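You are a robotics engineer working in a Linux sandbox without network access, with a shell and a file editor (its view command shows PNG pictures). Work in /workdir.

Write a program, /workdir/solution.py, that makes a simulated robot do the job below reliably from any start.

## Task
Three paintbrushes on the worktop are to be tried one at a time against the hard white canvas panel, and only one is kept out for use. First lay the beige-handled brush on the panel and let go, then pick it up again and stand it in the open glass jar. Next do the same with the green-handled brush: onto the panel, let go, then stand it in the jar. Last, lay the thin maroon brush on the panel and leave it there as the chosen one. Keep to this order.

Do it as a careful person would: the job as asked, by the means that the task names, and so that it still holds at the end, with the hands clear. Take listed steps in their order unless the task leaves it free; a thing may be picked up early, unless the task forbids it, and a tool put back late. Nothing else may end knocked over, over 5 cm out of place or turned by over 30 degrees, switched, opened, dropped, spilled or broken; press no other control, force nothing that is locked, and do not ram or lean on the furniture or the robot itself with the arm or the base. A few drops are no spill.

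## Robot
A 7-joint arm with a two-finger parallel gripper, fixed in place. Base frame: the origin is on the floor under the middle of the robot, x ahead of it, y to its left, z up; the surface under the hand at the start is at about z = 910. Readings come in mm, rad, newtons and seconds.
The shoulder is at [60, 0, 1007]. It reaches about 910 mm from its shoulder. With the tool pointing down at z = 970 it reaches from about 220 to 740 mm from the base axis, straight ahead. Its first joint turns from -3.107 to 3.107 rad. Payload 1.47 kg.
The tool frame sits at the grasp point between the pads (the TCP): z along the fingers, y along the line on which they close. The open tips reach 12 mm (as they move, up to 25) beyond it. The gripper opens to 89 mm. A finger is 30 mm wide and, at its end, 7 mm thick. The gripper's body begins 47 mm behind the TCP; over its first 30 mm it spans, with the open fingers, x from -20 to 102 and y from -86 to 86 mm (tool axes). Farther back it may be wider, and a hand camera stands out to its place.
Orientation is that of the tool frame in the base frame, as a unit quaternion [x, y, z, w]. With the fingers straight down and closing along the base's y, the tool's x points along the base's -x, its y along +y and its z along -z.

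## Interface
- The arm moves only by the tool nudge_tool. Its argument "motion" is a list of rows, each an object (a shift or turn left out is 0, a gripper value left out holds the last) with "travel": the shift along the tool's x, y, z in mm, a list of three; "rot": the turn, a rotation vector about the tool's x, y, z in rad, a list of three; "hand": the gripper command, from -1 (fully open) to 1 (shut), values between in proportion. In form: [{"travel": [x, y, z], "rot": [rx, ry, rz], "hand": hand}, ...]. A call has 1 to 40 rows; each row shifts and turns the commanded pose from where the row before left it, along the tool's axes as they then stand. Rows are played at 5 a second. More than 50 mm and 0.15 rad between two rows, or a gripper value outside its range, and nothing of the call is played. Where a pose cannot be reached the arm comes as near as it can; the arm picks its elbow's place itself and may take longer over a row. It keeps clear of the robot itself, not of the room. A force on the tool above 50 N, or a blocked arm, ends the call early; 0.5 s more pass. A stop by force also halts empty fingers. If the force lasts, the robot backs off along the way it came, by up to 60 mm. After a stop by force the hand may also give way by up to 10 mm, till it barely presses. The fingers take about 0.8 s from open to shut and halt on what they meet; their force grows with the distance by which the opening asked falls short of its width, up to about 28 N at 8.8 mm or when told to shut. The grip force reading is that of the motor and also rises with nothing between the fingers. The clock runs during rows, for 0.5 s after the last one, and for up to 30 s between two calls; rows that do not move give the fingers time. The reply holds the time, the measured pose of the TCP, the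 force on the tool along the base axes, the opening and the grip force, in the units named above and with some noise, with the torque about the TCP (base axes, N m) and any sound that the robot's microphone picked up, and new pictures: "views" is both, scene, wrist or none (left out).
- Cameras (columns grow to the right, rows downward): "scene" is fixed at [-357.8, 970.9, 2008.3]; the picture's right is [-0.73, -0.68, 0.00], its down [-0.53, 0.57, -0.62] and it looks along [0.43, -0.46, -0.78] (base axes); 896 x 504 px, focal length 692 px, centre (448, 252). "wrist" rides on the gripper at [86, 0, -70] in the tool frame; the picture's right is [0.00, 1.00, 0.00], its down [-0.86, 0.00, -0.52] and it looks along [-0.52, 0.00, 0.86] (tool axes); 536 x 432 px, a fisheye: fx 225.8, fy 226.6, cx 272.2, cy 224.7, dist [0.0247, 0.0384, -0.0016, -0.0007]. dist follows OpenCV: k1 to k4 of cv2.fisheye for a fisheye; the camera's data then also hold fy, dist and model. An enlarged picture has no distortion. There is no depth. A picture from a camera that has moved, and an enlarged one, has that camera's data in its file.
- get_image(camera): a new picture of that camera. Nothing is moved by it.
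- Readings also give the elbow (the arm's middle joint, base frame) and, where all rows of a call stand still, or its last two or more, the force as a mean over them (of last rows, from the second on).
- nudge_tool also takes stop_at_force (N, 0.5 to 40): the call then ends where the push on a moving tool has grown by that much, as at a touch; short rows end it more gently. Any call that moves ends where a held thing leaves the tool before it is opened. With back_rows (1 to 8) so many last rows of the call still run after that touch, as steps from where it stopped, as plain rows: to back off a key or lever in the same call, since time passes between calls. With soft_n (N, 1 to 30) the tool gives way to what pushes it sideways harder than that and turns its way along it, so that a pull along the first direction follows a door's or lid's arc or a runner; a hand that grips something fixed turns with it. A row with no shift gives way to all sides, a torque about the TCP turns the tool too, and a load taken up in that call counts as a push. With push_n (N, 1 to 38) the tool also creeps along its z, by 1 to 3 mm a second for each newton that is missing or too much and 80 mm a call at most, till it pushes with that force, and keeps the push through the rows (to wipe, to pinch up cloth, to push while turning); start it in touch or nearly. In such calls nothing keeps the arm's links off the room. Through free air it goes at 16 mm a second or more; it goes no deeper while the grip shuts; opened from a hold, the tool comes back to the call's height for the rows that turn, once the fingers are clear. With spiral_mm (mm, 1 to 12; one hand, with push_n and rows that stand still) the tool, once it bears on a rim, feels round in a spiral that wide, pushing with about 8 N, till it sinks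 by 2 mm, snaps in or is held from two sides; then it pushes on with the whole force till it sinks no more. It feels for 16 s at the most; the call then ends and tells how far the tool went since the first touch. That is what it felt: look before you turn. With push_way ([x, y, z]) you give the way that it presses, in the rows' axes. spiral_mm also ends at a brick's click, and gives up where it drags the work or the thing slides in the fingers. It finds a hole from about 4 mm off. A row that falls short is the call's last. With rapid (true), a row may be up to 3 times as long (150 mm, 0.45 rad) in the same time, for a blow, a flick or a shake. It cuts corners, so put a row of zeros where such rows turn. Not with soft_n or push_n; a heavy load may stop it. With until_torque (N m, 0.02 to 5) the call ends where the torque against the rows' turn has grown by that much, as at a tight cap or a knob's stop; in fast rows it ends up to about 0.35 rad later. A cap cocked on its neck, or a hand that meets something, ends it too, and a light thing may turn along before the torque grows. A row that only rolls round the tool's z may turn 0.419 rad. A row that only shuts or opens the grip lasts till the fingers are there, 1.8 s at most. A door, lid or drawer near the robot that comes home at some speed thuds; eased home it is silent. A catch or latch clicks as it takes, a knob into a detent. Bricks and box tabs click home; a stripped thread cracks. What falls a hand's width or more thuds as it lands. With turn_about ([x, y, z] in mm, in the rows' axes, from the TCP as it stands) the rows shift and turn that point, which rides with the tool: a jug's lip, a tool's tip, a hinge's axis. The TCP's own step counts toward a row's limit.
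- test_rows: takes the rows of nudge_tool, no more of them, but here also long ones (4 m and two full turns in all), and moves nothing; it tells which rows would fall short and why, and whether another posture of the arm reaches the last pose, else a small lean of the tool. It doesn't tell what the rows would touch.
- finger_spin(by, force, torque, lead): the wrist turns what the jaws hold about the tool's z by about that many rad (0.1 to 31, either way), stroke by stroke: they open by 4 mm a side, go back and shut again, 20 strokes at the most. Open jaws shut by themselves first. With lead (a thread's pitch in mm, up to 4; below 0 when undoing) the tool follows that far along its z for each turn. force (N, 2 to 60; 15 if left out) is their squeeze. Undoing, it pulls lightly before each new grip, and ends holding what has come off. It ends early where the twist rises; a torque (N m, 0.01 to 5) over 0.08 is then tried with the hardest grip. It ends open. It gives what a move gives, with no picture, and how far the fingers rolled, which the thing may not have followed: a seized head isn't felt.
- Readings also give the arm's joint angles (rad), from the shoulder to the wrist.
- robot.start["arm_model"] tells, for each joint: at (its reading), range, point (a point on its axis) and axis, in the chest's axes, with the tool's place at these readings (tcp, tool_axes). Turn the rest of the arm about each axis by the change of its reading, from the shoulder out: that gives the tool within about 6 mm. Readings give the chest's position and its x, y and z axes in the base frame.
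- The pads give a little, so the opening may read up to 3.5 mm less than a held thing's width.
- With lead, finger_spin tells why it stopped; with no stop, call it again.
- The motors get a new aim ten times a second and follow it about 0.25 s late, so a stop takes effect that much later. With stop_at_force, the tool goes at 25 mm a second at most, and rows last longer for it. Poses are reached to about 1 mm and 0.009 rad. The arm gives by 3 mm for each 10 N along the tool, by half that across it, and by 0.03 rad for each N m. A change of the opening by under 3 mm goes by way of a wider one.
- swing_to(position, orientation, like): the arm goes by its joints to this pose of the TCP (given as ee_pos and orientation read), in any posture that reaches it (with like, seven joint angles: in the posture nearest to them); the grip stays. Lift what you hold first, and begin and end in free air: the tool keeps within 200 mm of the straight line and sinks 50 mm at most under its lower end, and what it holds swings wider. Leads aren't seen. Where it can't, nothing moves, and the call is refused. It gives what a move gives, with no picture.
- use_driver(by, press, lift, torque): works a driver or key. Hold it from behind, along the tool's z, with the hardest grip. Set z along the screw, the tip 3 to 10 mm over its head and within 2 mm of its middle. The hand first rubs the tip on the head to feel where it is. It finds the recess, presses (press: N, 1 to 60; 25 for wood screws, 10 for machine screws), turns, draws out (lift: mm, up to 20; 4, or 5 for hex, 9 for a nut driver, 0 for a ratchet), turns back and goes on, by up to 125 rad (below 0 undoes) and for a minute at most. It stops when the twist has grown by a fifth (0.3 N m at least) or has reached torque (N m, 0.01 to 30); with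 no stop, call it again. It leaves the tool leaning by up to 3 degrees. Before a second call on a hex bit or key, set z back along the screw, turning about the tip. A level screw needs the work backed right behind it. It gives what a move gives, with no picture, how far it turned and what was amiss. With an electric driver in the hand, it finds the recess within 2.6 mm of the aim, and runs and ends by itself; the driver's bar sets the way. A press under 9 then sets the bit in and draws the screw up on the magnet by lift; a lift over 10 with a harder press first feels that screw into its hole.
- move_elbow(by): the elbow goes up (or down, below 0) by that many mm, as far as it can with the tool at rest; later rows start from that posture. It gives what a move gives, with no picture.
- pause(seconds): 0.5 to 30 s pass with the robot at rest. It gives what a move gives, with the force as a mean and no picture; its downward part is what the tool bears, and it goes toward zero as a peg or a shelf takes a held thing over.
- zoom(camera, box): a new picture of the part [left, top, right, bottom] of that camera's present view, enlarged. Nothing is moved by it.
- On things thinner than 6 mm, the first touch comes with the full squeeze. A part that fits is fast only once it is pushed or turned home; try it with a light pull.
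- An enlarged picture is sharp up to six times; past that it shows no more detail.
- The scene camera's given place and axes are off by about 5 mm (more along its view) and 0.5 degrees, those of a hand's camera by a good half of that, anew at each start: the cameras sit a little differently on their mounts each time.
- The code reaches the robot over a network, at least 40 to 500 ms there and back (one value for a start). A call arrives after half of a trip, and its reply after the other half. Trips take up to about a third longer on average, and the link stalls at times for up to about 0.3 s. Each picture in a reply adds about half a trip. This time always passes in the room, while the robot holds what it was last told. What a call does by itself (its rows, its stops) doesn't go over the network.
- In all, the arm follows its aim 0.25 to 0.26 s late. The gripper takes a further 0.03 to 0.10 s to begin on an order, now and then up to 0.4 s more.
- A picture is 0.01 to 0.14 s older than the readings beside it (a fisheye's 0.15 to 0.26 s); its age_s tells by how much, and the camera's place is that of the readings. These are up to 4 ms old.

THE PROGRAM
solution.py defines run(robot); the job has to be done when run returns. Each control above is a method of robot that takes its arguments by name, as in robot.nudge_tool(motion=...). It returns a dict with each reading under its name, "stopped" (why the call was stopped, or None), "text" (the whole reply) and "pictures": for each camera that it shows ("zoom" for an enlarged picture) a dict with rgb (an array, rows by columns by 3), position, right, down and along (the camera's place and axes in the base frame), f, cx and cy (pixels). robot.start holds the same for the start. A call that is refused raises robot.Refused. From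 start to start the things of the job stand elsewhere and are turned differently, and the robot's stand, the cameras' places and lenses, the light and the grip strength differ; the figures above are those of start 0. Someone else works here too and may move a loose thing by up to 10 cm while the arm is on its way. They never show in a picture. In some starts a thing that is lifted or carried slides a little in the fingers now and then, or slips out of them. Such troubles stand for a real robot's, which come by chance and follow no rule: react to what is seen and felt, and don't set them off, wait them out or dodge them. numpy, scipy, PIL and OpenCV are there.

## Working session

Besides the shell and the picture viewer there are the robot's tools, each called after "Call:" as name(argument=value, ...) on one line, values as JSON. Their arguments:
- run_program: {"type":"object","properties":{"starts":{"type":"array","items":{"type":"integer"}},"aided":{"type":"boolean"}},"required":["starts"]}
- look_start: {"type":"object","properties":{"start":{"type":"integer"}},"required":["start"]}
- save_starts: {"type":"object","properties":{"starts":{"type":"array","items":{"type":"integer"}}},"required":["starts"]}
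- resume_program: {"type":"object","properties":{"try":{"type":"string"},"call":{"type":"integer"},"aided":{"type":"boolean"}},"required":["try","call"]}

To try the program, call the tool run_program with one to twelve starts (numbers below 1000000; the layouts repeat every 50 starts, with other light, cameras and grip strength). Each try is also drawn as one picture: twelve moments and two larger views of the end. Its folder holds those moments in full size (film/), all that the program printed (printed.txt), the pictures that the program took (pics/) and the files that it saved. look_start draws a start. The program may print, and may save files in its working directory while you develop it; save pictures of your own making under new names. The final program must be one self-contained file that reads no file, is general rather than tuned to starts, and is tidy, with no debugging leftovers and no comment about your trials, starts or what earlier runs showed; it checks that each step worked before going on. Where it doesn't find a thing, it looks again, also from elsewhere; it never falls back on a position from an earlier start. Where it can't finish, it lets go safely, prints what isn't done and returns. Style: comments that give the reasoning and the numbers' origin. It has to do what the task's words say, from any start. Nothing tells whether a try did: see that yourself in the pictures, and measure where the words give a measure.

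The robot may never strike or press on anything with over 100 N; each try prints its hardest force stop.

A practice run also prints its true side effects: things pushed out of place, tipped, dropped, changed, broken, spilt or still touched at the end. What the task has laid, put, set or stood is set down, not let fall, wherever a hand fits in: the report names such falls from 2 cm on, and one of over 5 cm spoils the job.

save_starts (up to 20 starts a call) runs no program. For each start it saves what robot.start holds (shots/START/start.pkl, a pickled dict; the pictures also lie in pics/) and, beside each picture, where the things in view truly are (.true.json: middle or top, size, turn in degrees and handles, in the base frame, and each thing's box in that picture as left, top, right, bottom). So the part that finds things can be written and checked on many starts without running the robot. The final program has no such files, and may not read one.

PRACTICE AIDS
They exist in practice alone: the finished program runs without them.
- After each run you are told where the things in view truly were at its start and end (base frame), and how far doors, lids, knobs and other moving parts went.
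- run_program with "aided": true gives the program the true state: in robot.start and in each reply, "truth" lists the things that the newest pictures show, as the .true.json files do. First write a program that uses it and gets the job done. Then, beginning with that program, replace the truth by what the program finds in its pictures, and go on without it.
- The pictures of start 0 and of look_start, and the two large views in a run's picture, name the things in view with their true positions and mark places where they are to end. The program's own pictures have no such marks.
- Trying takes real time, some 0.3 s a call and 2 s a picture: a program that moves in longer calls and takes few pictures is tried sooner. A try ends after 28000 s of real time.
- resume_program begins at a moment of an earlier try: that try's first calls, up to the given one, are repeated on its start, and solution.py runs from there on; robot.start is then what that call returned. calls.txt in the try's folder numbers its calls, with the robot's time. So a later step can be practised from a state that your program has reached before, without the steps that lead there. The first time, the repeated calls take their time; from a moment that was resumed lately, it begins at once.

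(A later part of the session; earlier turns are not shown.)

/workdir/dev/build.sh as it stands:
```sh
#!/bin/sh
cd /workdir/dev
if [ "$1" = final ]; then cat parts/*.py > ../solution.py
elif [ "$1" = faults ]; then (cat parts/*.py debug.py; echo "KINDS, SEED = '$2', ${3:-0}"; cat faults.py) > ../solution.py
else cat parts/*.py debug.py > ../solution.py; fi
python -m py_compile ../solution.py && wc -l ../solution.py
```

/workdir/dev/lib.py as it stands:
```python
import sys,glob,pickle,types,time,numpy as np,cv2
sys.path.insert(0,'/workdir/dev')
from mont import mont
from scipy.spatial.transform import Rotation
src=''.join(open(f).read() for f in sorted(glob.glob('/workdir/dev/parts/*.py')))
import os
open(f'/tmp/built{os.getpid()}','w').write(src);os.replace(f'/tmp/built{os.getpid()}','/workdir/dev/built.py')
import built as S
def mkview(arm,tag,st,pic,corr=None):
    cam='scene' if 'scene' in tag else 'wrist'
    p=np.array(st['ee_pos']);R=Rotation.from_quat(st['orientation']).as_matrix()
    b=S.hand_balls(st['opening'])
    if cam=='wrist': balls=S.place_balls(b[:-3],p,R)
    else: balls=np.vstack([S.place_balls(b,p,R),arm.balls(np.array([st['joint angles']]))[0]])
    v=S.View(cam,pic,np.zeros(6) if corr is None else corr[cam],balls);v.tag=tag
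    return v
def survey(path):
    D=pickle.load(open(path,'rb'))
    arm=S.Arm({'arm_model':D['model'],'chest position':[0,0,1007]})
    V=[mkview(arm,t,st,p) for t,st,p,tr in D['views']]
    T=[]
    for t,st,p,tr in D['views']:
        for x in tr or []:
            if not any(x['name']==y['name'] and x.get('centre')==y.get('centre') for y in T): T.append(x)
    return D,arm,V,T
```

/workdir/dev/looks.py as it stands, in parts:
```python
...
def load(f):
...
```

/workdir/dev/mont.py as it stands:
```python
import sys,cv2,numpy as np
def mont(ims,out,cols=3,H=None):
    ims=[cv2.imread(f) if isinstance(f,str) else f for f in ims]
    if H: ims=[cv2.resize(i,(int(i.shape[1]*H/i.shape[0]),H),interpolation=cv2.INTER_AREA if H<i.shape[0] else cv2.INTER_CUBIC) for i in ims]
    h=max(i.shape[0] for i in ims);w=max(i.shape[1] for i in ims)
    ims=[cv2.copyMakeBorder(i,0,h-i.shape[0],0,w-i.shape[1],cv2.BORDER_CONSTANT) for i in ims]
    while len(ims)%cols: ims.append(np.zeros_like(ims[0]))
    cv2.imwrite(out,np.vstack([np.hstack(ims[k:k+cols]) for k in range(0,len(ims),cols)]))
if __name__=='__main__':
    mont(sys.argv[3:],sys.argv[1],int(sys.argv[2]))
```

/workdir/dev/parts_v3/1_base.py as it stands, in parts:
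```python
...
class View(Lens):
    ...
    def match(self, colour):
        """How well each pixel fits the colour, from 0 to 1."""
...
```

View /workdir/dev/m.png

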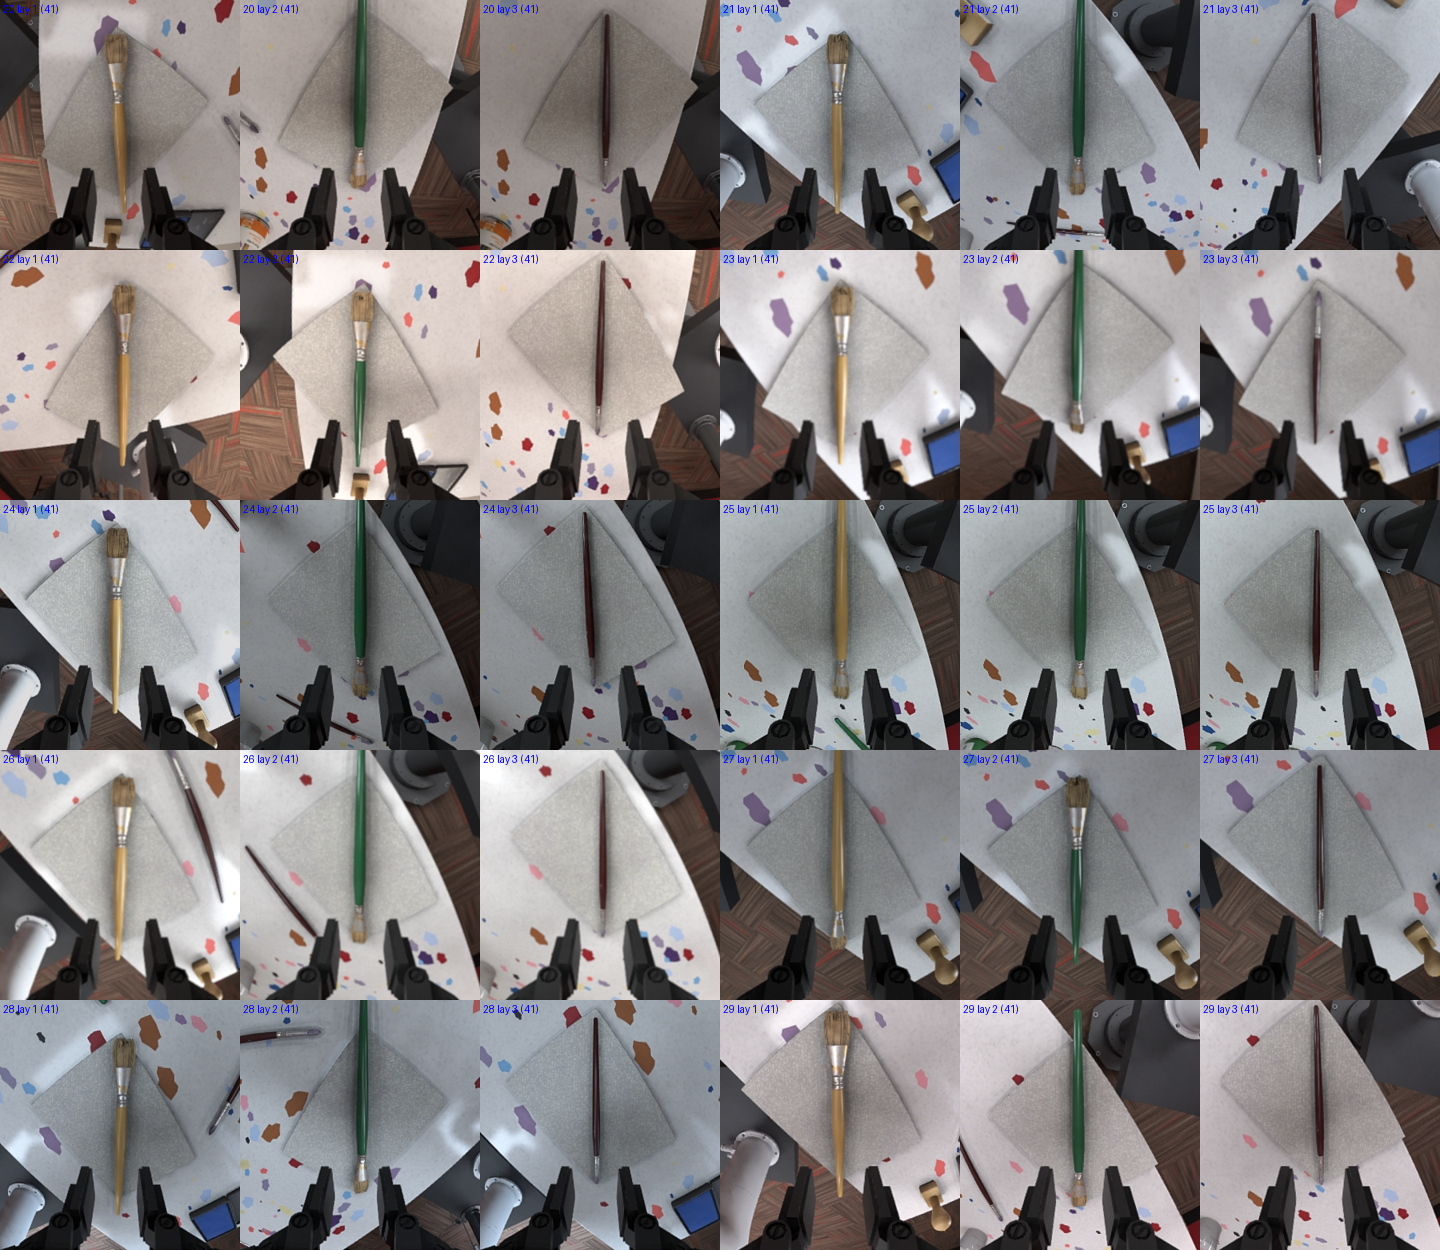

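Call:
run_program(starts=[30,31,32,33,34,35,36,37,38,39])

```text
start 30: the program ran to its end; ended at 447 s after 274 calls; force stops 0; side effects: none; picture: runs/019_start30/film.png
truly, at the start (base frame, mm): flat paintbrush middle [85.0, 467.0, 917.0], turned 135.0 degrees; small canvas panel middle [308.0, 293.0, 912.0], turned -135.0 degrees; flat paintbrush middle [150.0, 593.0, 917.0], turned 117.0 degrees; short maroon paintbrush middle [360.0, 465.0, 914.0], turned 121.0 degrees; glass jar middle [341.0, 624.0, 961.0], turned -121.0 degrees
truly, at the end (base frame, mm): flat paintbrush middle [344.0, 645.0, 1023.0], turned 88.0 degrees; small canvas panel middle [302.0, 292.0, 912.0], turned -135.0 degrees; flat paintbrush middle [330.0, 643.0, 1025.0], turned 96.0 degrees; short maroon paintbrush middle [306.0, 286.0, 918.0], turned 99.0 degrees; glass jar middle [341.0, 624.0, 961.0], turned -121.0 degrees; mixing cup middle [490.0, 554.0, 936.0], turned 135.0 degrees; green paint pump head middle [638.0, 376.0, 1095.0], slid to -0.0 (shut 0.0, open 20.0); water mister trigger middle [458.0, 741.0, 1090.0], turned to -0.0 degrees (shut 0.0, open 20.0); water mister middle [441.0, 716.0, 1022.0], turned -125.0 degrees; rubber stamp middle [497.0, 179.0, 949.0], turned -45.0 degrees; mixing cup middle [601.0, 516.0, 936.0], turned 135.0 degrees; ink pad middle [585.0, 274.0, 918.0], turned -45.0 degrees; green paint pump middle [653.0, 391.0, 988.0], turned -45.0 degrees
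truly, parts that move: water mister trigger turns from 0 (shut) to 20 (open) degrees: -0 at the start, -0 to -0 on the way, -0 at the end; green paint pump head slides from 0 (shut) to 20 (open) mm: -0 at the start, -0 to -0 on the way, -0 at the end
Done: two brushes stand in the jar, the maroon one lies on the panel.

start 31: the program ran to its end; ended at 396 s after 274 calls; force stops 0; side effects: none; picture: runs/019_start31/film.png
truly, at the start (base frame, mm): flat paintbrush middle [97.0, 446.0, 917.0], turned 104.0 degrees; small canvas panel middle [384.0, 316.0, 912.0], turned -128.0 degrees; brush jar top [293.0, 704.0, 914.0], turned 144.0 degrees; flat paintbrush middle [193.0, 576.0, 917.0], turned 157.0 degrees; short maroon paintbrush middle [506.0, 448.0, 914.0], turned -96.0 degrees
truly, at the end (base frame, mm): flat paintbrush middle [302.0, 724.0, 1023.0], turned 70.0 degrees; small canvas panel middle [384.0, 316.0, 912.0], turned -128.0 degrees; brush jar top [293.0, 704.0, 914.0], turned 144.0 degrees; flat paintbrush middle [290.0, 725.0, 1025.0], turned 77.0 degrees; short maroon paintbrush middle [384.0, 314.0, 918.0], turned -73.0 degrees; water mister trigger middle [423.0, 706.0, 1090.0], turned to -0.0 degrees (shut 0.0, open 20.0); water mister middle [405.0, 681.0, 1022.0], turned -125.0 degrees; glass jar middle [293.0, 704.0, 961.0], turned 144.0 degrees; rubber stamp middle [462.0, 144.0, 949.0], turned -45.0 degrees
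truly, parts that move: water mister trigger turns from 0 (shut) to 20 (open) degrees: -0 at the start, -0 to -0 on the way, -0 at the end; green paint pump head slides from 0 (shut) to 20 (open) mm: -0 at the start, -0 to -0 on the way, -0 at the end; tap spout turns from 0 (shut) to 60 (open) degrees: 0 at the start, 0 to 0 on the way, 0 at the end; tap lever turns from 0 (shut) to 40 (open) degrees: -0 at the start, -0 to -0 on the way, -0 at the end
Done: two brushes stand in the jar, the maroon one lies on the panel.

start 32: the program ran to its end; ended at 441 s after 299 calls; force stops 0; side effects: none; picture: runs/019_start32/film.png
truly, at the start (base frame, mm): flat paintbrush middle [435.0, 319.0, 917.0], turned 92.0 degrees; small canvas panel middle [471.0, 51.0, 912.0], turned -97.0 degrees; brush jar top [728.0, 447.0, 914.0], turned -4.0 degrees; flat paintbrush middle [620.0, 408.0, 917.0], turned 99.0 degrees; short maroon paintbrush middle [709.0, 72.0, 914.0], turned -15.0 degrees
truly, at the end (base frame, mm): flat paintbrush middle [729.0, 469.0, 1023.0], turned 98.0 degrees; small canvas panel middle [469.0, 55.0, 912.0], turned -96.0 degrees; brush jar top [728.0, 447.0, 914.0], turned -4.0 degrees; flat paintbrush middle [714.0, 464.0, 1025.0], turned 106.0 degrees; short maroon paintbrush middle [468.0, 56.0, 918.0], turned -41.0 degrees; water mister trigger middle [848.0, 250.0, 1090.0], turned to -0.0 degrees (shut 0.0, open 20.0); water mister middle [818.0, 245.0, 1022.0], turned -170.0 degrees; glass jar middle [728.0, 447.0, 961.0], turned -4.0 degrees
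truly, parts that move: water mister trigger turns from 0 (shut) to 20 (open) degrees: -0 at the start, -0 to -0 on the way, -0 at the end; green paint pump head slides from 0 (shut) to 20 (open) mm: -0 at the start, -0 to -0 on the way, -0 at the end; tap spout turns from 0 (shut) to 60 (open) degrees: 0 at the start, 0 to 0 on the way, 0 at the end; tap lever turns from 0 (shut) to 40 (open) degrees: -0 at the start, -0 to -0 on the way, -0 at the end
Done: two brushes stand in the jar, the maroon one lies on the panel.

start 33: the program ran to its end; ended at 417 s after 279 calls; force stops 0; side effects: none; picture: runs/019_start33/film.png
truly, at the start (base frame, mm): flat paintbrush middle [487.0, -51.0, 917.0], turned -75.0 degrees; small canvas panel middle [344.0, -262.0, 912.0], turned -153.0 degrees; brush jar top [723.0, -453.0, 914.0], turned 153.0 degrees; flat paintbrush middle [597.0, -144.0, 917.0], turned 45.0 degrees; short maroon paintbrush middle [422.0, -430.0, 914.0], turned 25.0 degrees
truly, at the end (base frame, mm): flat paintbrush middle [732.0, -433.0, 1023.0], turned 71.0 degrees; small canvas panel middle [344.0, -262.0, 912.0], turned -153.0 degrees; brush jar top [723.0, -453.0, 914.0], turned 153.0 degrees; flat paintbrush middle [704.0, -463.0, 1025.0], turned -130.0 degrees; short maroon paintbrush middle [344.0, -263.0, 918.0], turned 82.0 degrees; rubber stamp middle [143.0, -391.0, 949.0], turned -135.0 degrees; water mister trigger middle [706.0, -352.0, 1090.0], turned to -0.0 degrees (shut 0.0, open 20.0); water mister middle [681.0, -335.0, 1022.0], turned 145.0 degrees; ink pad middle [239.0, -479.0, 918.0], turned -135.0 degrees
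truly, parts that move: water mister trigger turns from 0 (shut) to 20 (open) degrees: -0 at the start, -0 to -0 on the way, -0 at the end; green paint pump head slides from 0 (shut) to 20 (open) mm: -0 at the start, -0 to -0 on the way, -0 at the end
Done: two brushes stand in the jar, the maroon one lies on the panel.

start 34: the program ran to its end; ended at 410 s after 276 calls; force stops 0; side effects: none; picture: runs/019_start34/film.png
truly, at the start (base frame, mm): flat paintbrush middle [46.0, 462.0, 917.0], turned 142.0 degrees; small canvas panel middle [277.0, 356.0, 912.0], turned 107.0 degrees; brush jar top [138.0, 756.0, 914.0], turned 6.0 degrees; flat paintbrush middle [146.0, 562.0, 917.0], turned 113.0 degrees; short maroon paintbrush middle [362.0, 499.0, 914.0], turned 133.0 degrees
truly, at the end (base frame, mm): flat paintbrush middle [125.0, 774.0, 1023.0], turned 129.0 degrees; small canvas panel middle [277.0, 356.0, 912.0], turned 107.0 degrees; brush jar top [138.0, 756.0, 914.0], turned 6.0 degrees; flat paintbrush middle [150.0, 737.0, 1025.0], turned -87.0 degrees; short maroon paintbrush middle [275.0, 357.0, 918.0], turned 162.0 degrees; water mister trigger middle [352.0, 706.0, 1090.0], turned to -0.0 degrees (shut 0.0, open 20.0); water mister middle [334.0, 681.0, 1022.0], turned -125.0 degrees; glass jar middle [138.0, 756.0, 961.0], turned 6.0 degrees
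truly, parts that move: water mister trigger turns from 0 (shut) to 20 (open) degrees: -0 at the start, -0 to -0 on the way, -0 at the end; green paint pump head slides from 0 (shut) to 20 (open) mm: -0 at the start, -0 to -0 on the way, -0 at the end; top sink unit drawer slides from 0 (shut) to 475 (open) mm: 0 at the start, 0 to 0 on the way, 0 at the end; second sink unit drawer slides from 0 (shut) to 475 (open) mm: 0 at the start, 0 to 0 on the way, 0 at the end; tap spout turns from 0 (shut) to 60 (open) degrees: 0 at the start, 0 to 0 on the way, 0 at the end; tap lever turns from 0 (shut) to 40 (open) degrees: -0 at the start, -0 to -0 on the way, -0 at the end
Done: two brushes stand in the jar, the maroon one lies on the panel.

start 35: the program ran to its end; ended at 406 s after 274 calls; force stops 0; side effects: none; picture: runs/019_start35/film.png
truly, at the start (base frame, mm): flat paintbrush middle [14.0, 561.0, 917.0], turned 155.0 degrees; small canvas panel middle [252.0, 325.0, 912.0], turned 107.0 degrees; flat paintbrush middle [77.0, 628.0, 917.0], turned 133.0 degrees; short maroon paintbrush middle [321.0, 517.0, 914.0], turned 136.0 degrees; ink pad middle [479.0, 239.0, 918.0], turned -45.0 degrees; rubber stamp middle [391.0, 144.0, 949.0], turned -45.0 degrees; green paint pump head middle [638.0, 447.0, 1095.0], slid to -0.0 (shut 0.0, open 20.0); green paint pump middle [653.0, 462.0, 988.0], turned -45.0 degrees; mixing cup middle [490.0, 624.0, 936.0], turned 135.0 degrees; water mister middle [334.0, 681.0, 1022.0], turned -125.0 degrees; water mister trigger middle [352.0, 706.0, 1090.0], turned to -0.0 degrees (shut 0.0, open 20.0); mixing cup middle [601.0, 587.0, 936.0], turned 135.0 degrees
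truly, at the end (base frame, mm): flat paintbrush middle [119.0, 714.0, 1023.0], turned 136.0 degrees; small canvas panel middle [253.0, 325.0, 912.0], turned 107.0 degrees; flat paintbrush middle [151.0, 685.0, 1025.0], turned -68.0 degrees; short maroon paintbrush middle [253.0, 323.0, 918.0], turned 161.0 degrees; glass jar middle [136.0, 700.0, 961.0], turned 45.0 degrees; water mister trigger middle [352.0, 706.0, 1090.0], turned to -0.0 degrees (shut 0.0, open 20.0); water mister middle [334.0, 681.0, 1022.0], turned -125.0 degrees
truly, parts that move: green paint pump head slides from 0 (shut) to 20 (open) mm: -0 at the start, -0 to -0 on the way, -0 at the end; water mister trigger turns from 0 (shut) to 20 (open) degrees: -0 at the start, -0 to -0 on the way, -0 at the end; tap spout turns from 0 (shut) to 60 (open) degrees: 0 at the start, 0 to 0 on the way, 0 at the end; tap lever turns from 0 (shut) to 40 (open) degrees: -0 at the start, -0 to -0 on the way, -0 at the end
Done: two brushes stand in the jar, the maroon one lies on the panel.

start 36: the program ran to its end; ended at 428 s after 273 calls; force stops 0; side effects: none; picture: runs/019_start36/film.png
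truly, at the start (base frame, mm): flat paintbrush middle [80.0, 506.0, 917.0], turned -177.0 degrees; small canvas panel middle [404.0, 346.0, 912.0], turned 167.0 degrees; brush jar top [147.0, 757.0, 914.0], turned 97.0 degrees; flat paintbrush middle [194.0, 576.0, 917.0], turned 135.0 degrees; short maroon paintbrush middle [446.0, 498.0, 914.0], turned 130.0 degrees; rubber stamp middle [462.0, 144.0, 949.0], turned -45.0 degrees; ink pad middle [550.0, 239.0, 918.0], turned -45.0 degrees; green paint pump head middle [684.0, 422.0, 1095.0], slid to -0.0 (shut 0.0, open 20.0); green paint pump middle [699.0, 437.0, 988.0], turned -45.0 degrees
truly, at the end (base frame, mm): flat paintbrush middle [133.0, 774.0, 1023.0], turned 136.0 degrees; small canvas panel middle [410.0, 350.0, 912.0], turned 166.0 degrees; brush jar top [147.0, 757.0, 914.0], turned 97.0 degrees; flat paintbrush middle [126.0, 764.0, 1024.0], turned 143.0 degrees; short maroon paintbrush middle [410.0, 348.0, 918.0], turned 112.0 degrees; water mister trigger middle [423.0, 706.0, 1090.0], turned to -0.0 degrees (shut 0.0, open 20.0); water mister middle [405.0, 681.0, 1022.0], turned -125.0 degrees; glass jar middle [147.0, 757.0, 961.0], turned 97.0 degrees
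truly, parts that move: green paint pump head slides from 0 (shut) to 20 (open) mm: -0 at the start, -0 to -0 on the way, -0 at the end; top sink unit drawer slides from 0 (shut) to 475 (open) mm: 0 at the start, 0 to 0 on the way, 0 at the end; water mister trigger turns from 0 (shut) to 20 (open) degrees: -0 at the start, -0 to -0 on the way, -0 at the end; second sink unit drawer slides from 0 (shut) to 475 (open) mm: 0 at the start, 0 to 0 on the way, 0 at the end; third sink unit drawer slides from 0 (shut) to 475 (open) mm: 0 at the start, 0 to 0 on the way, 0 at the end; tap spout turns from 0 (shut) to 60 (open) degrees: 0 at the start, 0 to 0 on the way, 0 at the end; tap lever turns from 0 (shut) to 40 (open) degrees: -0 at the start, -0 to -0 on the way, -0 at the end
Done: two brushes stand in the jar, the maroon one lies on the panel.

start 37: the program ran to its end; ended at 356 s after 272 calls; force stops 0; side effects: none; picture: runs/019_start37/film.png
truly, at the start (base frame, mm): flat paintbrush middle [52.0, 433.0, 917.0], turned 135.0 degrees; small canvas panel middle [274.0, 260.0, 912.0], turned -135.0 degrees; brush jar top [194.0, 742.0, 914.0], turned 25.0 degrees; flat paintbrush middle [116.0, 543.0, 917.0], turned 121.0 degrees; short maroon paintbrush middle [322.0, 400.0, 914.0], turned 159.0 degrees; green paint pump head middle [604.0, 343.0, 1095.0], slid to -0.0 (shut 0.0, open 20.0); mixing cup middle [457.0, 520.0, 936.0], turned 135.0 degrees; green paint pump middle [619.0, 358.0, 988.0], turned -45.0 degrees; rubber stamp middle [462.0, 144.0, 949.0], turned -45.0 degrees; ink pad middle [550.0, 239.0, 918.0], turned -45.0 degrees; mixing cup middle [568.0, 483.0, 936.0], turned 135.0 degrees; water mister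 middle [405.0, 681.0, 1022.0], turned -125.0 degrees; water mister trigger middle [423.0, 706.0, 1090.0], turned to -0.0 degrees (shut 0.0, open 20.0); top sink unit drawer middle [395.0, 418.0, 787.0], slid to 0.0 (shut 0.0, open 475.0)
truly, at the end (base frame, mm): flat paintbrush middle [179.0, 757.0, 1023.0], turned 140.0 degrees; small canvas panel middle [275.0, 260.0, 912.0], turned -135.0 degrees; brush jar top [194.0, 742.0, 914.0], turned 25.0 degrees; flat paintbrush middle [173.0, 746.0, 1025.0], turned 147.0 degrees; short maroon paintbrush middle [275.0, 260.0, 918.0], turned 100.0 degrees; water mister trigger middle [423.0, 706.0, 1090.0], turned to -0.0 degrees (shut 0.0, open 20.0); water mister middle [405.0, 681.0, 1022.0], turned -125.0 degrees; glass jar middle [194.0, 742.0, 961.0], turned 25.0 degrees; mixing cup middle [457.0, 520.0, 936.0], turned 135.0 degrees
truly, parts that move: green paint pump head slides from 0 (shut) to 20 (open) mm: -0 at the start, -0 to -0 on the way, -0 at the end; water mister trigger turns from 0 (shut) to 20 (open) degrees: -0 at the start, -0 to -0 on the way, -0 at the end; top sink unit drawer slides from 0 (shut) to 475 (open) mm: 0 at the start, 0 to 0 on the way, 0 at the end; second sink unit drawer slides from 0 (shut) to 475 (open) mm: 0 at the start, 0 to 0 on the way, 0 at the end; tap spout turns from 0 (shut) to 60 (open) degrees: 0 at the start, 0 to 0 on the way, 0 at the end; tap lever turns from 0 (shut) to 40 (open) degrees: -0 at the start, -0 to -0 on the way, -0 at the end
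Done: two brushes stand in the jar, the maroon one lies on the panel.

start 38: the program ran to its end; ended at 468 s after 274 calls; force stops 0; side effects: none; picture: runs/019_start38/film.png
truly, at the start (base frame, mm): flat paintbrush middle [120.0, 507.0, 917.0], turned 97.0 degrees; small canvas panel middle [337.0, 381.0, 912.0], turned -134.0 degrees; brush jar top [252.0, 791.0, 914.0], turned 31.0 degrees; flat paintbrush middle [178.0, 630.0, 917.0], turned 144.0 degrees; short maroon paintbrush middle [474.0, 553.0, 914.0], turned 83.0 degrees
truly, at the end (base frame, mm): flat paintbrush middle [232.0, 800.0, 1023.0], turned 155.0 degrees; small canvas panel middle [333.0, 381.0, 912.0], turned -133.0 degrees; brush jar top [252.0, 791.0, 914.0], turned 31.0 degrees; flat paintbrush middle [267.0, 775.0, 1026.0], turned -74.0 degrees; short maroon paintbrush middle [335.0, 383.0, 918.0], turned 172.0 degrees; water mister trigger middle [423.0, 777.0, 1090.0], turned to -0.0 degrees (shut 0.0, open 20.0); water mister middle [405.0, 752.0, 1022.0], turned -125.0 degrees; glass jar middle [252.0, 791.0, 961.0], turned 31.0 degrees
truly, parts that move: water mister trigger turns from 0 (shut) to 20 (open) degrees: -0 at the start, -0 to -0 on the way, -0 at the end; green paint pump head slides from 0 (shut) to 20 (open) mm: -0 at the start, -0 to -0 on the way, -0 at the end; top sink unit drawer slides from 0 (shut) to 475 (open) mm: 0 at the start, 0 to 0 on the way, 0 at the end; second sink unit drawer slides from 0 (shut) to 475 (open) mm: 0 at the start, 0 to 0 on the way, 0 at the end; tap spout turns from 0 (shut) to 60 (open) degrees: 0 at the start, 0 to 0 on the way, 0 at the end; tap lever turns from 0 (shut) to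 40 (open) degrees: -0 at the start, -0 to -0 on the way, -0 at the end
Done: two brushes stand in the jar, the maroon one lies on the panel.

start 39: the program ran to its end; ended at 663 s after 452 calls; force stops 0; side effects: none; picture: runs/019_start39/film.png
truly, at the start (base frame, mm): flat paintbrush middle [22.0, 552.0, 917.0], turned 127.0 degrees; small canvas panel middle [245.0, 340.0, 912.0], turned -42.0 degrees; brush jar top [307.0, 542.0, 914.0], turned -107.0 degrees; flat paintbrush middle [156.0, 556.0, 917.0], turned 143.0 degrees; short maroon paintbrush middle [396.0, 397.0, 914.0], turned 131.0 degrees; rubber stamp middle [391.0, 144.0, 949.0], turned -45.0 degrees; green paint pump head middle [534.0, 423.0, 1095.0], slid to -0.0 (shut 0.0, open 20.0); ink pad middle [479.0, 239.0, 918.0], turned -45.0 degrees; green paint pump middle [549.0, 438.0, 988.0], turned -45.0 degrees; glass jar middle [307.0, 542.0, 961.0], turned -107.0 degrees; top sink unit drawer middle [324.0, 418.0, 787.0], slid to 0.0 (shut 0.0, open 475.0); mixing cup middle [497.0, 564.0, 936.0], turned 135.0 degrees; mixing cup middle [386.0, 601.0, 936.0], turned 135.0 degrees
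truly, at the end (base frame, mm): flat paintbrush middle [302.0, 563.0, 1023.0], turned 104.0 degrees; small canvas panel middle [252.0, 339.0, 912.0], turned -44.0 degrees; brush jar top [307.0, 542.0, 914.0], turned -107.0 degrees; flat paintbrush middle [291.0, 557.0, 1025.0], turned 111.0 degrees; short maroon paintbrush middle [396.0, 397.0, 914.0], turned 131.0 degrees; rubber stamp middle [391.0, 144.0, 949.0], turned -45.0 degrees; green paint pump head middle [534.0, 423.0, 1095.0], slid to -0.0 (shut 0.0, open 20.0); ink pad middle [479.0, 239.0, 918.0], turned -45.0 degrees; glass jar middle [307.0, 542.0, 961.0], turned -107.0 degrees; green paint pump middle [549.0, 438.0, 988.0], turned -45.0 degrees; mixing cup middle [386.0, 601.0, 936.0], turned 135.0 degrees; top sink unit drawer middle [324.0, 418.0, 787.0], slid to 0.0 (shut 0.0, open 475.0); mixing cup middle [497.0, 564.0, 936.0], turned 135.0 degrees
truly, parts that move: green paint pump head slides from 0 (shut) to 20 (open) mm: -0 at the start, -0 to -0 on the way, -0 at the end; top sink unit drawer slides from 0 (shut) to 475 (open) mm: 0 at the start, 0 to 0 on the way, 0 at the end; water mister trigger turns from 0 (shut) to 20 (open) degrees: -0 at the start, -0 to -0 on the way, -0 at the end; second sink unit drawer slides from 0 (shut) to 475 (open) mm: 0 at the start, 0 to 0 on the way, 0 at the end
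Setback: the maroon brush isn't in sight
Setback: the maroon brush isn't in sight
Setback: the maroon brush isn't in sight
Setback: the maroon brush isn't in sight
Setback: the maroon brush isn't in sight
Setback: the maroon brush isn't in sight
Not done: the maroon brush is still to be laid on the panel
```

View /workdir/runs/019_start39/film.png

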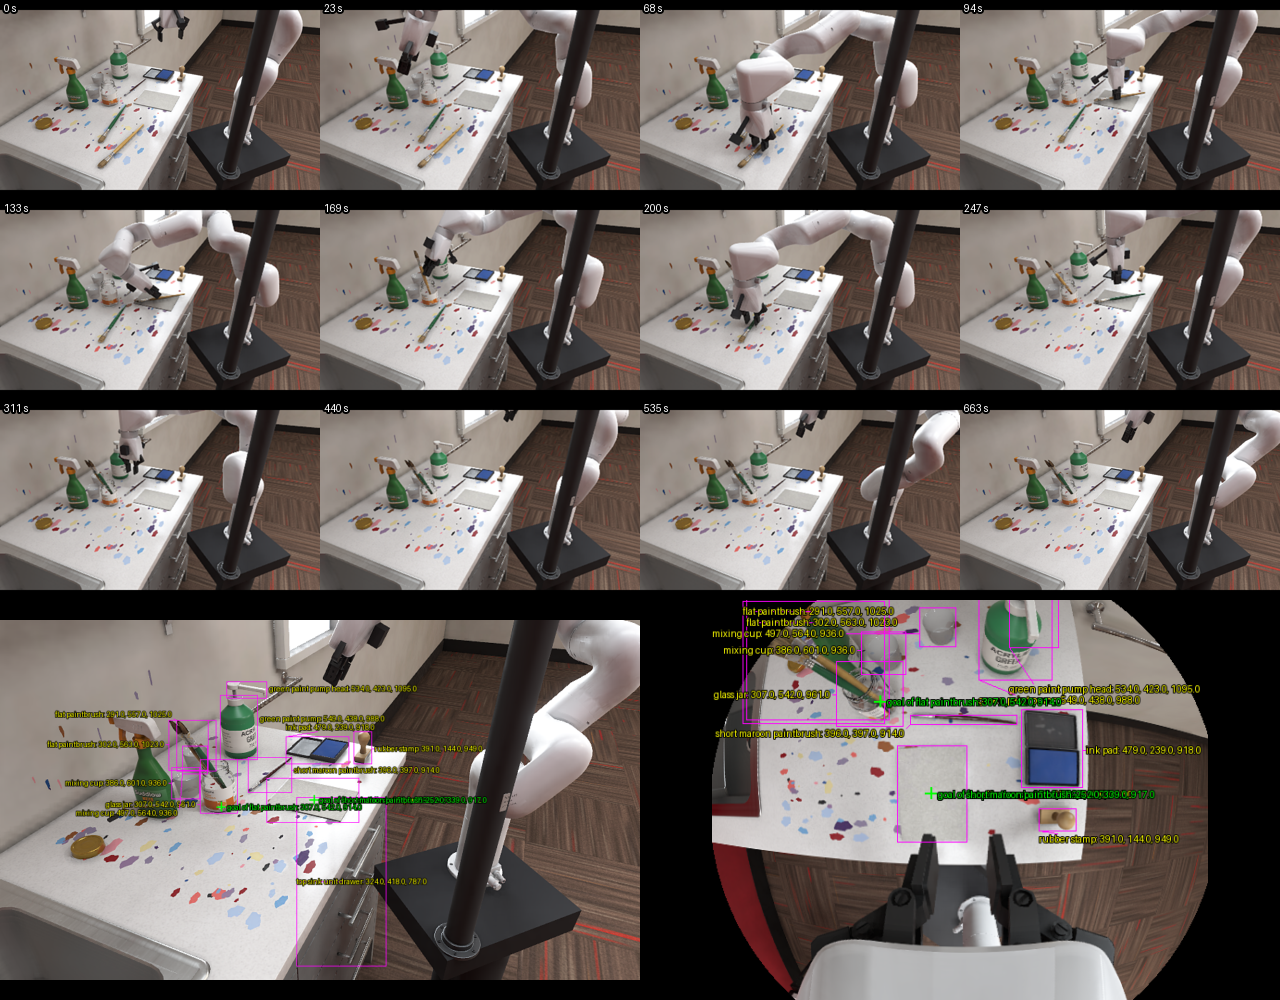

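```bash
cd /workdir/runs/019_start39 && ls pics/*wrist.png | wc -l && ls pics/*wrist.png | sed -n 30,45p | xargs -n1 basename | tr '\n' ' '; echo; sed -n 215,262p calls.txt | tr '\n' ';'; cat /workdir/dev/t38.py
```

```text
69
227_wrist.png 232_wrist.png 242_wrist.png 249_wrist.png 257_wrist.png 266_wrist.png 271_wrist.png 277_wrist.png 282_wrist.png 287_wrist.png 292_wrist.png 302_wrist.png 312_wrist.png 317_wrist.png 322_wrist.png 327_wrist.png 
215 301.5 s zoom;216 302.8 s nudge_tool;217 303.9 s pause;218 305.2 s nudge_tool;219 306.3 s pause;220 306.4 s get_image;221 306.5 s zoom;222 306.6 s zoom;223 307.8 s nudge_tool;224 308.9 s pause;225 311.5 s swing_to;226 312.5 s pause;227 312.6 s get_image;228 312.7 s zoom;229 314.4 s nudge_tool;230 315.4 s pause;231 317.2 s swing_to;232 318.8 s swing_to;233 319.8 s pause;234 321.2 s nudge_tool;235 322.3 s pause;236 322.3 s get_image;237 322.5 s zoom;238 322.6 s zoom;239 324.5 s swing_to;240 325.6 s pause;241 325.6 s get_image;242 325.7 s zoom;243 325.8 s zoom;244 327.8 s swing_to;245 328.9 s pause;246 328.9 s get_image;247 329.1 s zoom;248 329.2 s zoom;249 330.9 s swing_to;250 331.9 s pause;251 332.0 s get_image;252 332.1 s zoom;253 332.2 s zoom;254 333.7 s swing_to;255 334.8 s pause;256 334.8 s get_image;257 335.0 s zoom;258 335.1 s zoom;259 337.1 s swing_to;260 338.1 s pause;261 338.2 s get_image;262 338.3 s zoom;from looks import *
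import t20
def room_from(name,layout):
    L=load(f'/workdir/runs/{name}.pkl');V=L['V']
    st,r0=t20.room_of(layout)
    room=S.Room(r0.arm,L['n'],L['e']);grid=S.Grid(room.place(0,290,S.TOP),room.along,(640,330),1.5)
    room.panel,_=S.find_panel(V,grid);room.jar,_=S.find_jar(V,grid)
    for b in S.BRUSHES: room.brushes[b]=max(S.find_lying_brush(b,V,grid,room.panel),S.find_standing_brush(b,V,room.jar),key=lambda f:f[1])[0]
    room.bystanders=S.find_bystanders(V,grid,room.jar)
    return room,r0
if __name__=='__main__':
    room,r0=room_from(sys.argv[1],int(sys.argv[2]))
    pickle.dump((room.inward,room.edge,tuple(room.panel),room.jar,{b.name:tuple(p) for b,p in room.brushes.items()},room.bystanders),open('/tmp/room.pkl','wb'))
    print(np.round(room.bystanders));print(np.round(r0.bystanders));print(room.jar,room.brushes[S.BEIGE_BRUSH],room.edge,r0.edge,room.inward,r0.inward)
    w,e=room.ways_to_stand(S.GREEN_BRUSH,S.grasps(S.GREEN_BRUSH,*S.JAR_GRASPS),0*S.COMPASS);print(len(w.cost))
```

```bash
cd /workdir/runs/019_start39/pics && ls *.png | sed -n '/^24[0-9]/,/^31/p' | tr '\n' ' '; python - <<'E'
import glob
from PIL import Image, ImageDraw
f=sorted(glob.glob('*wrist.png'))
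W=Image.new('RGB',(536*3,432*2))
for j,n in enumerate((33,40,47)):
    W.paste(Image.open(f[n]).convert('RGB'),(536*j,0))
    z=f"{int(f[n][:3])+1:03d}_zoom.png"
    im=Image.open(z).convert('RGB'); print(f[n],z,im.size); im.thumbnail((536,432)); W.paste(im,(536*j,432))
W.save('/workdir/dev/m.png')
E
```

```text
242_wrist.png 243_zoom.png 244_zoom.png 249_wrist.png 250_zoom.png 251_zoom.png 257_wrist.png 258_zoom.png 266_wrist.png 267_zoom.png 268_zoom.png 271_wrist.png 272_zoom.png 273_zoom.png 277_wrist.png 278_zoom.png 279_zoom.png 282_wrist.png 283_zoom.png 284_zoom.png 287_wrist.png 288_zoom.png 289_zoom.png 292_wrist.png 293_zoom.png 294_zoom.png 302_wrist.png 303_zoom.png 312_wrist.png 257_wrist.png 258_zoom.png (896, 504)
302_wrist.png 303_zoom.png (896, 504)
346_wrist.png 347_zoom.png (896, 504)
```

View /workdir/dev/m.png

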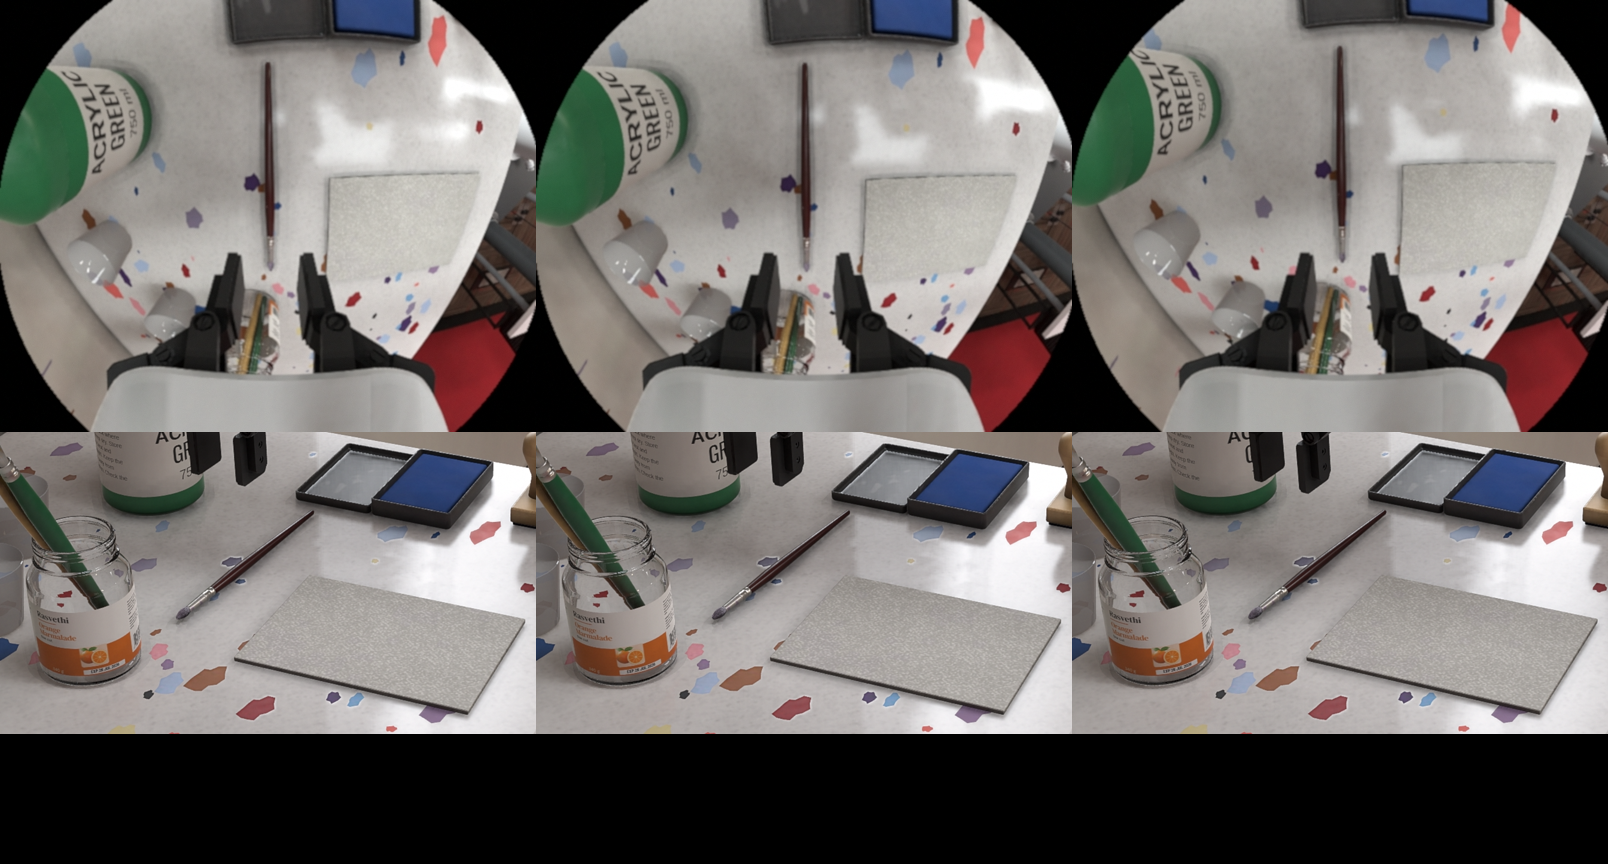

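```bash
cd /workdir/dev && ./build.sh && cat looks.py
```

```text
1733 ../solution.py
from lib import *
def load(f):
    L=pickle.load(open(f,'rb'));V=[]
    for cam,data,free in L['views']:
        v=S.View.__new__(S.View)
        S.View.__init__(v,cam,data,L['corr'][cam],np.array([[0,0,-9e3,1.]]))
        h,w=data['rgb'].shape[:2]
        v.free=np.unpackbits(free)[:h*w].reshape(h,w).astype(np.float32)
        if L['kind']=='look' and cam=='wrist': v.free=S.View(cam,data,L['corr'][cam],S.place_balls(S.hand_balls(L['opening'])[:-3],L['p'],L['R'])).free
        rgb=data['rgb'].astype(np.float32)+8;room=rgb[::2,::2][v.free[::2,::2]>0];g=room.min(1);lo,hi=np.percentile(g,(65,92))
        v.shade=np.log(rgb/np.median(room[(g>=lo)&(g<=hi)],0))
        V.append(v)
    L['V']=V
    return L
def newest(L,word):
    """truth entries of the newest pictures, by name"""
    out=[]
    for x in L['truth'] or []:
        if word in x['name'] and 'centre' in x and not any(S.norm(np.array(x['centre'])-y['centre'])<3 for y in out): out.append(x)
    return out
def show(files,out='m.png',H=330,cols=3):
    ims=[]
    for f in files:
        L=load(f if f.startswith('/') else f'/workdir/runs/{f}.pkl')
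        for v in L['V']:
            im=v.data['rgb'][...,::-1].copy();c,_=cv2.findContours(np.uint8(v.free),cv2.RETR_LIST,cv2.CHAIN_APPROX_NONE);cv2.drawContours(im,c,-1,(255,255,0),1);ims.append(im)
    mont(ims,out,cols,H)
if __name__=='__main__': show(sys.argv[1:])
```

Call:
run_program(starts=[39])

```text
start 39: the program ran to its end; ended at 382 s after 276 calls; force stops 0; side effects: none; picture: runs/020_start39/film.png
truly, at the start (base frame, mm): flat paintbrush middle [22.0, 552.0, 917.0], turned 127.0 degrees; small canvas panel middle [245.0, 340.0, 912.0], turned -42.0 degrees; brush jar top [307.0, 542.0, 914.0], turned -107.0 degrees; flat paintbrush middle [156.0, 556.0, 917.0], turned 143.0 degrees; short maroon paintbrush middle [396.0, 397.0, 914.0], turned 131.0 degrees; rubber stamp middle [391.0, 144.0, 949.0], turned -45.0 degrees; green paint pump head middle [534.0, 423.0, 1095.0], slid to -0.0 (shut 0.0, open 20.0); ink pad middle [479.0, 239.0, 918.0], turned -45.0 degrees; green paint pump middle [549.0, 438.0, 988.0], turned -45.0 degrees; glass jar middle [307.0, 542.0, 961.0], turned -107.0 degrees; top sink unit drawer middle [324.0, 418.0, 787.0], slid to 0.0 (shut 0.0, open 475.0); mixing cup middle [497.0, 564.0, 936.0], turned 135.0 degrees; mixing cup middle [386.0, 601.0, 936.0], turned 135.0 degrees
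truly, at the end (base frame, mm): flat paintbrush middle [328.0, 548.0, 1023.0], turned 13.0 degrees; small canvas panel middle [247.0, 341.0, 912.0], turned -43.0 degrees; brush jar top [307.0, 542.0, 914.0], turned -107.0 degrees; flat paintbrush middle [328.0, 535.0, 1025.0], turned 9.0 degrees; short maroon paintbrush middle [248.0, 341.0, 918.0], turned 83.0 degrees; glass jar middle [307.0, 542.0, 961.0], turned -107.0 degrees; green paint pump head middle [534.0, 423.0, 1095.0], slid to -0.0 (shut 0.0, open 20.0); rubber stamp middle [391.0, 144.0, 949.0], turned -45.0 degrees; water mister trigger middle [352.0, 706.0, 1090.0], turned to -0.0 degrees (shut 0.0, open 20.0); water mister middle [334.0, 681.0, 1022.0], turned -125.0 degrees; mixing cup middle [386.0, 601.0, 936.0], turned 135.0 degrees; ink pad middle [479.0, 239.0, 918.0], turned -45.0 degrees; green paint pump middle [549.0, 438.0, 988.0], turned -45.0 degrees; top sink unit drawer middle [324.0, 418.0, 787.0], slid to 0.0 (shut 0.0, open 475.0)
truly, parts that move: green paint pump head slides from 0 (shut) to 20 (open) mm: -0 at the start, -0 to -0 on the way, -0 at the end; top sink unit drawer slides from 0 (shut) to 475 (open) mm: 0 at the start, 0 to 0 on the way, 0 at the end; water mister trigger turns from 0 (shut) to 20 (open) degrees: -0 at the start, -0 to -0 on the way, -0 at the end; second sink unit drawer slides from 0 (shut) to 475 (open) mm: 0 at the start, 0 to 0 on the way, 0 at the end
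381 Done: two brushes stand in the jar, the maroon one lies on the panel.
```

```bash
cd /workdir/dev && cat lib.py | head -30; cat ../runs/019_start39/pics/257_wrist.json; echo; cat ../runs/019_start39/pics/258_zoom.json; echo; grep -n "maroo" ../runs/020_start39/log.txt | cut -c1-150; ls ../runs/020_start39/*.pkl | wc -l
```

```text
import sys,glob,pickle,types,time,numpy as np,cv2
sys.path.insert(0,'/workdir/dev')
from mont import mont
from scipy.spatial.transform import Rotation
src=''.join(open(f).read() for f in sorted(glob.glob('/workdir/dev/parts/*.py')))
import os
open(f'/tmp/built{os.getpid()}','w').write(src);os.replace(f'/tmp/built{os.getpid()}','/workdir/dev/built.py')
import built as S
def mkview(arm,tag,st,pic,corr=None):
    cam='scene' if 'scene' in tag else 'wrist'
    p=np.array(st['ee_pos']);R=Rotation.from_quat(st['orientation']).as_matrix()
    b=S.hand_balls(st['opening'])
    if cam=='wrist': balls=S.place_balls(b[:-3],p,R)
    else: balls=np.vstack([S.place_balls(b,p,R),arm.balls(np.array([st['joint angles']]))[0]])
    v=S.View(cam,pic,np.zeros(6) if corr is None else corr[cam],balls);v.tag=tag
    return v
def survey(path):
    D=pickle.load(open(path,'rb'))
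    arm=S.Arm({'arm_model':D['model'],'chest position':[0,0,1007]})
    V=[mkview(arm,t,st,p) for t,st,p,tr in D['views']]
    T=[]
    for t,st,p,tr in D['views']:
        for x in tr or []:
            if not any(x['name']==y['name'] and x.get('centre')==y.get('centre') for y in T): T.append(x)
    return D,arm,V,T
{"position": [437.3, 345.9, 1094.8], "right": [-0.7606, -0.6492, -0.0034], "down": [-0.5573, 0.6502, 0.5165], "along": [-0.3331, 0.3948, -0.8563], "f": 225.8, "cx": 272.2, "cy": 224.7, "fy": 226.6, "dist": [0.0247, 0.0384, -0.0016, -0.0007], "model": "fisheye", "age_s": 0.231}
{"position": [-547.0, 645.8, 1464.9], "right": [-0.3745, -0.9272, 0.0], "down": [-0.5002, 0.202, -0.842], "along": [0.7807, -0.3153, -0.5395], "f": 2327.8, "cx": 674.4, "cy": 355.1, "age_s": 0.1}
15:  25.8   lying_brush maroo 0.62 [395 397 914] yaw 131 tilt 0
16:  25.8   standing_brush maroo 0.05 [318 531 1006] yaw -100 tilt 67
117: 320.1 TRY_ON_PANEL maroon brush
122: 331.6   lying_brush maroo 0.34 [397 397 914] yaw 131 tilt 0
124: 334.8   lying_brush maroo 0.41 [397 397 914] yaw 131 tilt 0
128: 350.2   held_brush maroo 0.85 station 19 (slid 0) pivot -1.0 yaw 131 tilt 1
131: 354.0   held_brush maroo 0.89 station 20 (slid -1) pivot -0.6 yaw 83 tilt 1
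134: 358.6   held_brush maroo 0.89 station 20 (slid 0) pivot 0.0 yaw 84 tilt 0
140: 373.8   lying_brush maroo 0.31 [248 340 918] yaw -96 tilt 0
148: 380.9   lying_brush maroo 0.74 [245 342 918] yaw 82 tilt 0
149: 380.9 PRINT Done: two brushes stand in the jar, the maroon one lies on the panel.
35
```

```bash
cd /workdir/dev && export OMP_NUM_THREADS=1 && cat > t50.py <<'E'
from looks import *
ims=[]
for name in sys.argv[1:]:
    L=load(f'/workdir/runs/{name}.pkl')
    print(name,{k:np.round(v,4).tolist() for k,v in L['corr'].items()})
    for v in L['V']:
        ims.append(v.data['rgb'][...,::-1].copy())
        ims.append(np.uint8(255*v.match(S.MAROON))[...,None].repeat(3,2))
mont(ims,'m.png',4,300)
E
python t50.py 020_start39/look27 020_start39/look32
```

```text
020_start39/look27 {'wrist': [-0.0196, -2.0142, -5.4396, -0.0033, -0.0028, -0.0001], 'scene': [5.3145, 2.6121, 2.6366, -0.0069, -0.0043, 0.0015]}
020_start39/look32 {'wrist': [-0.0196, -2.0142, -5.4396, -0.0033, -0.0028, -0.0001], 'scene': [5.3145, 2.6121, 2.6366, -0.0069, -0.0043, 0.0015]}
```

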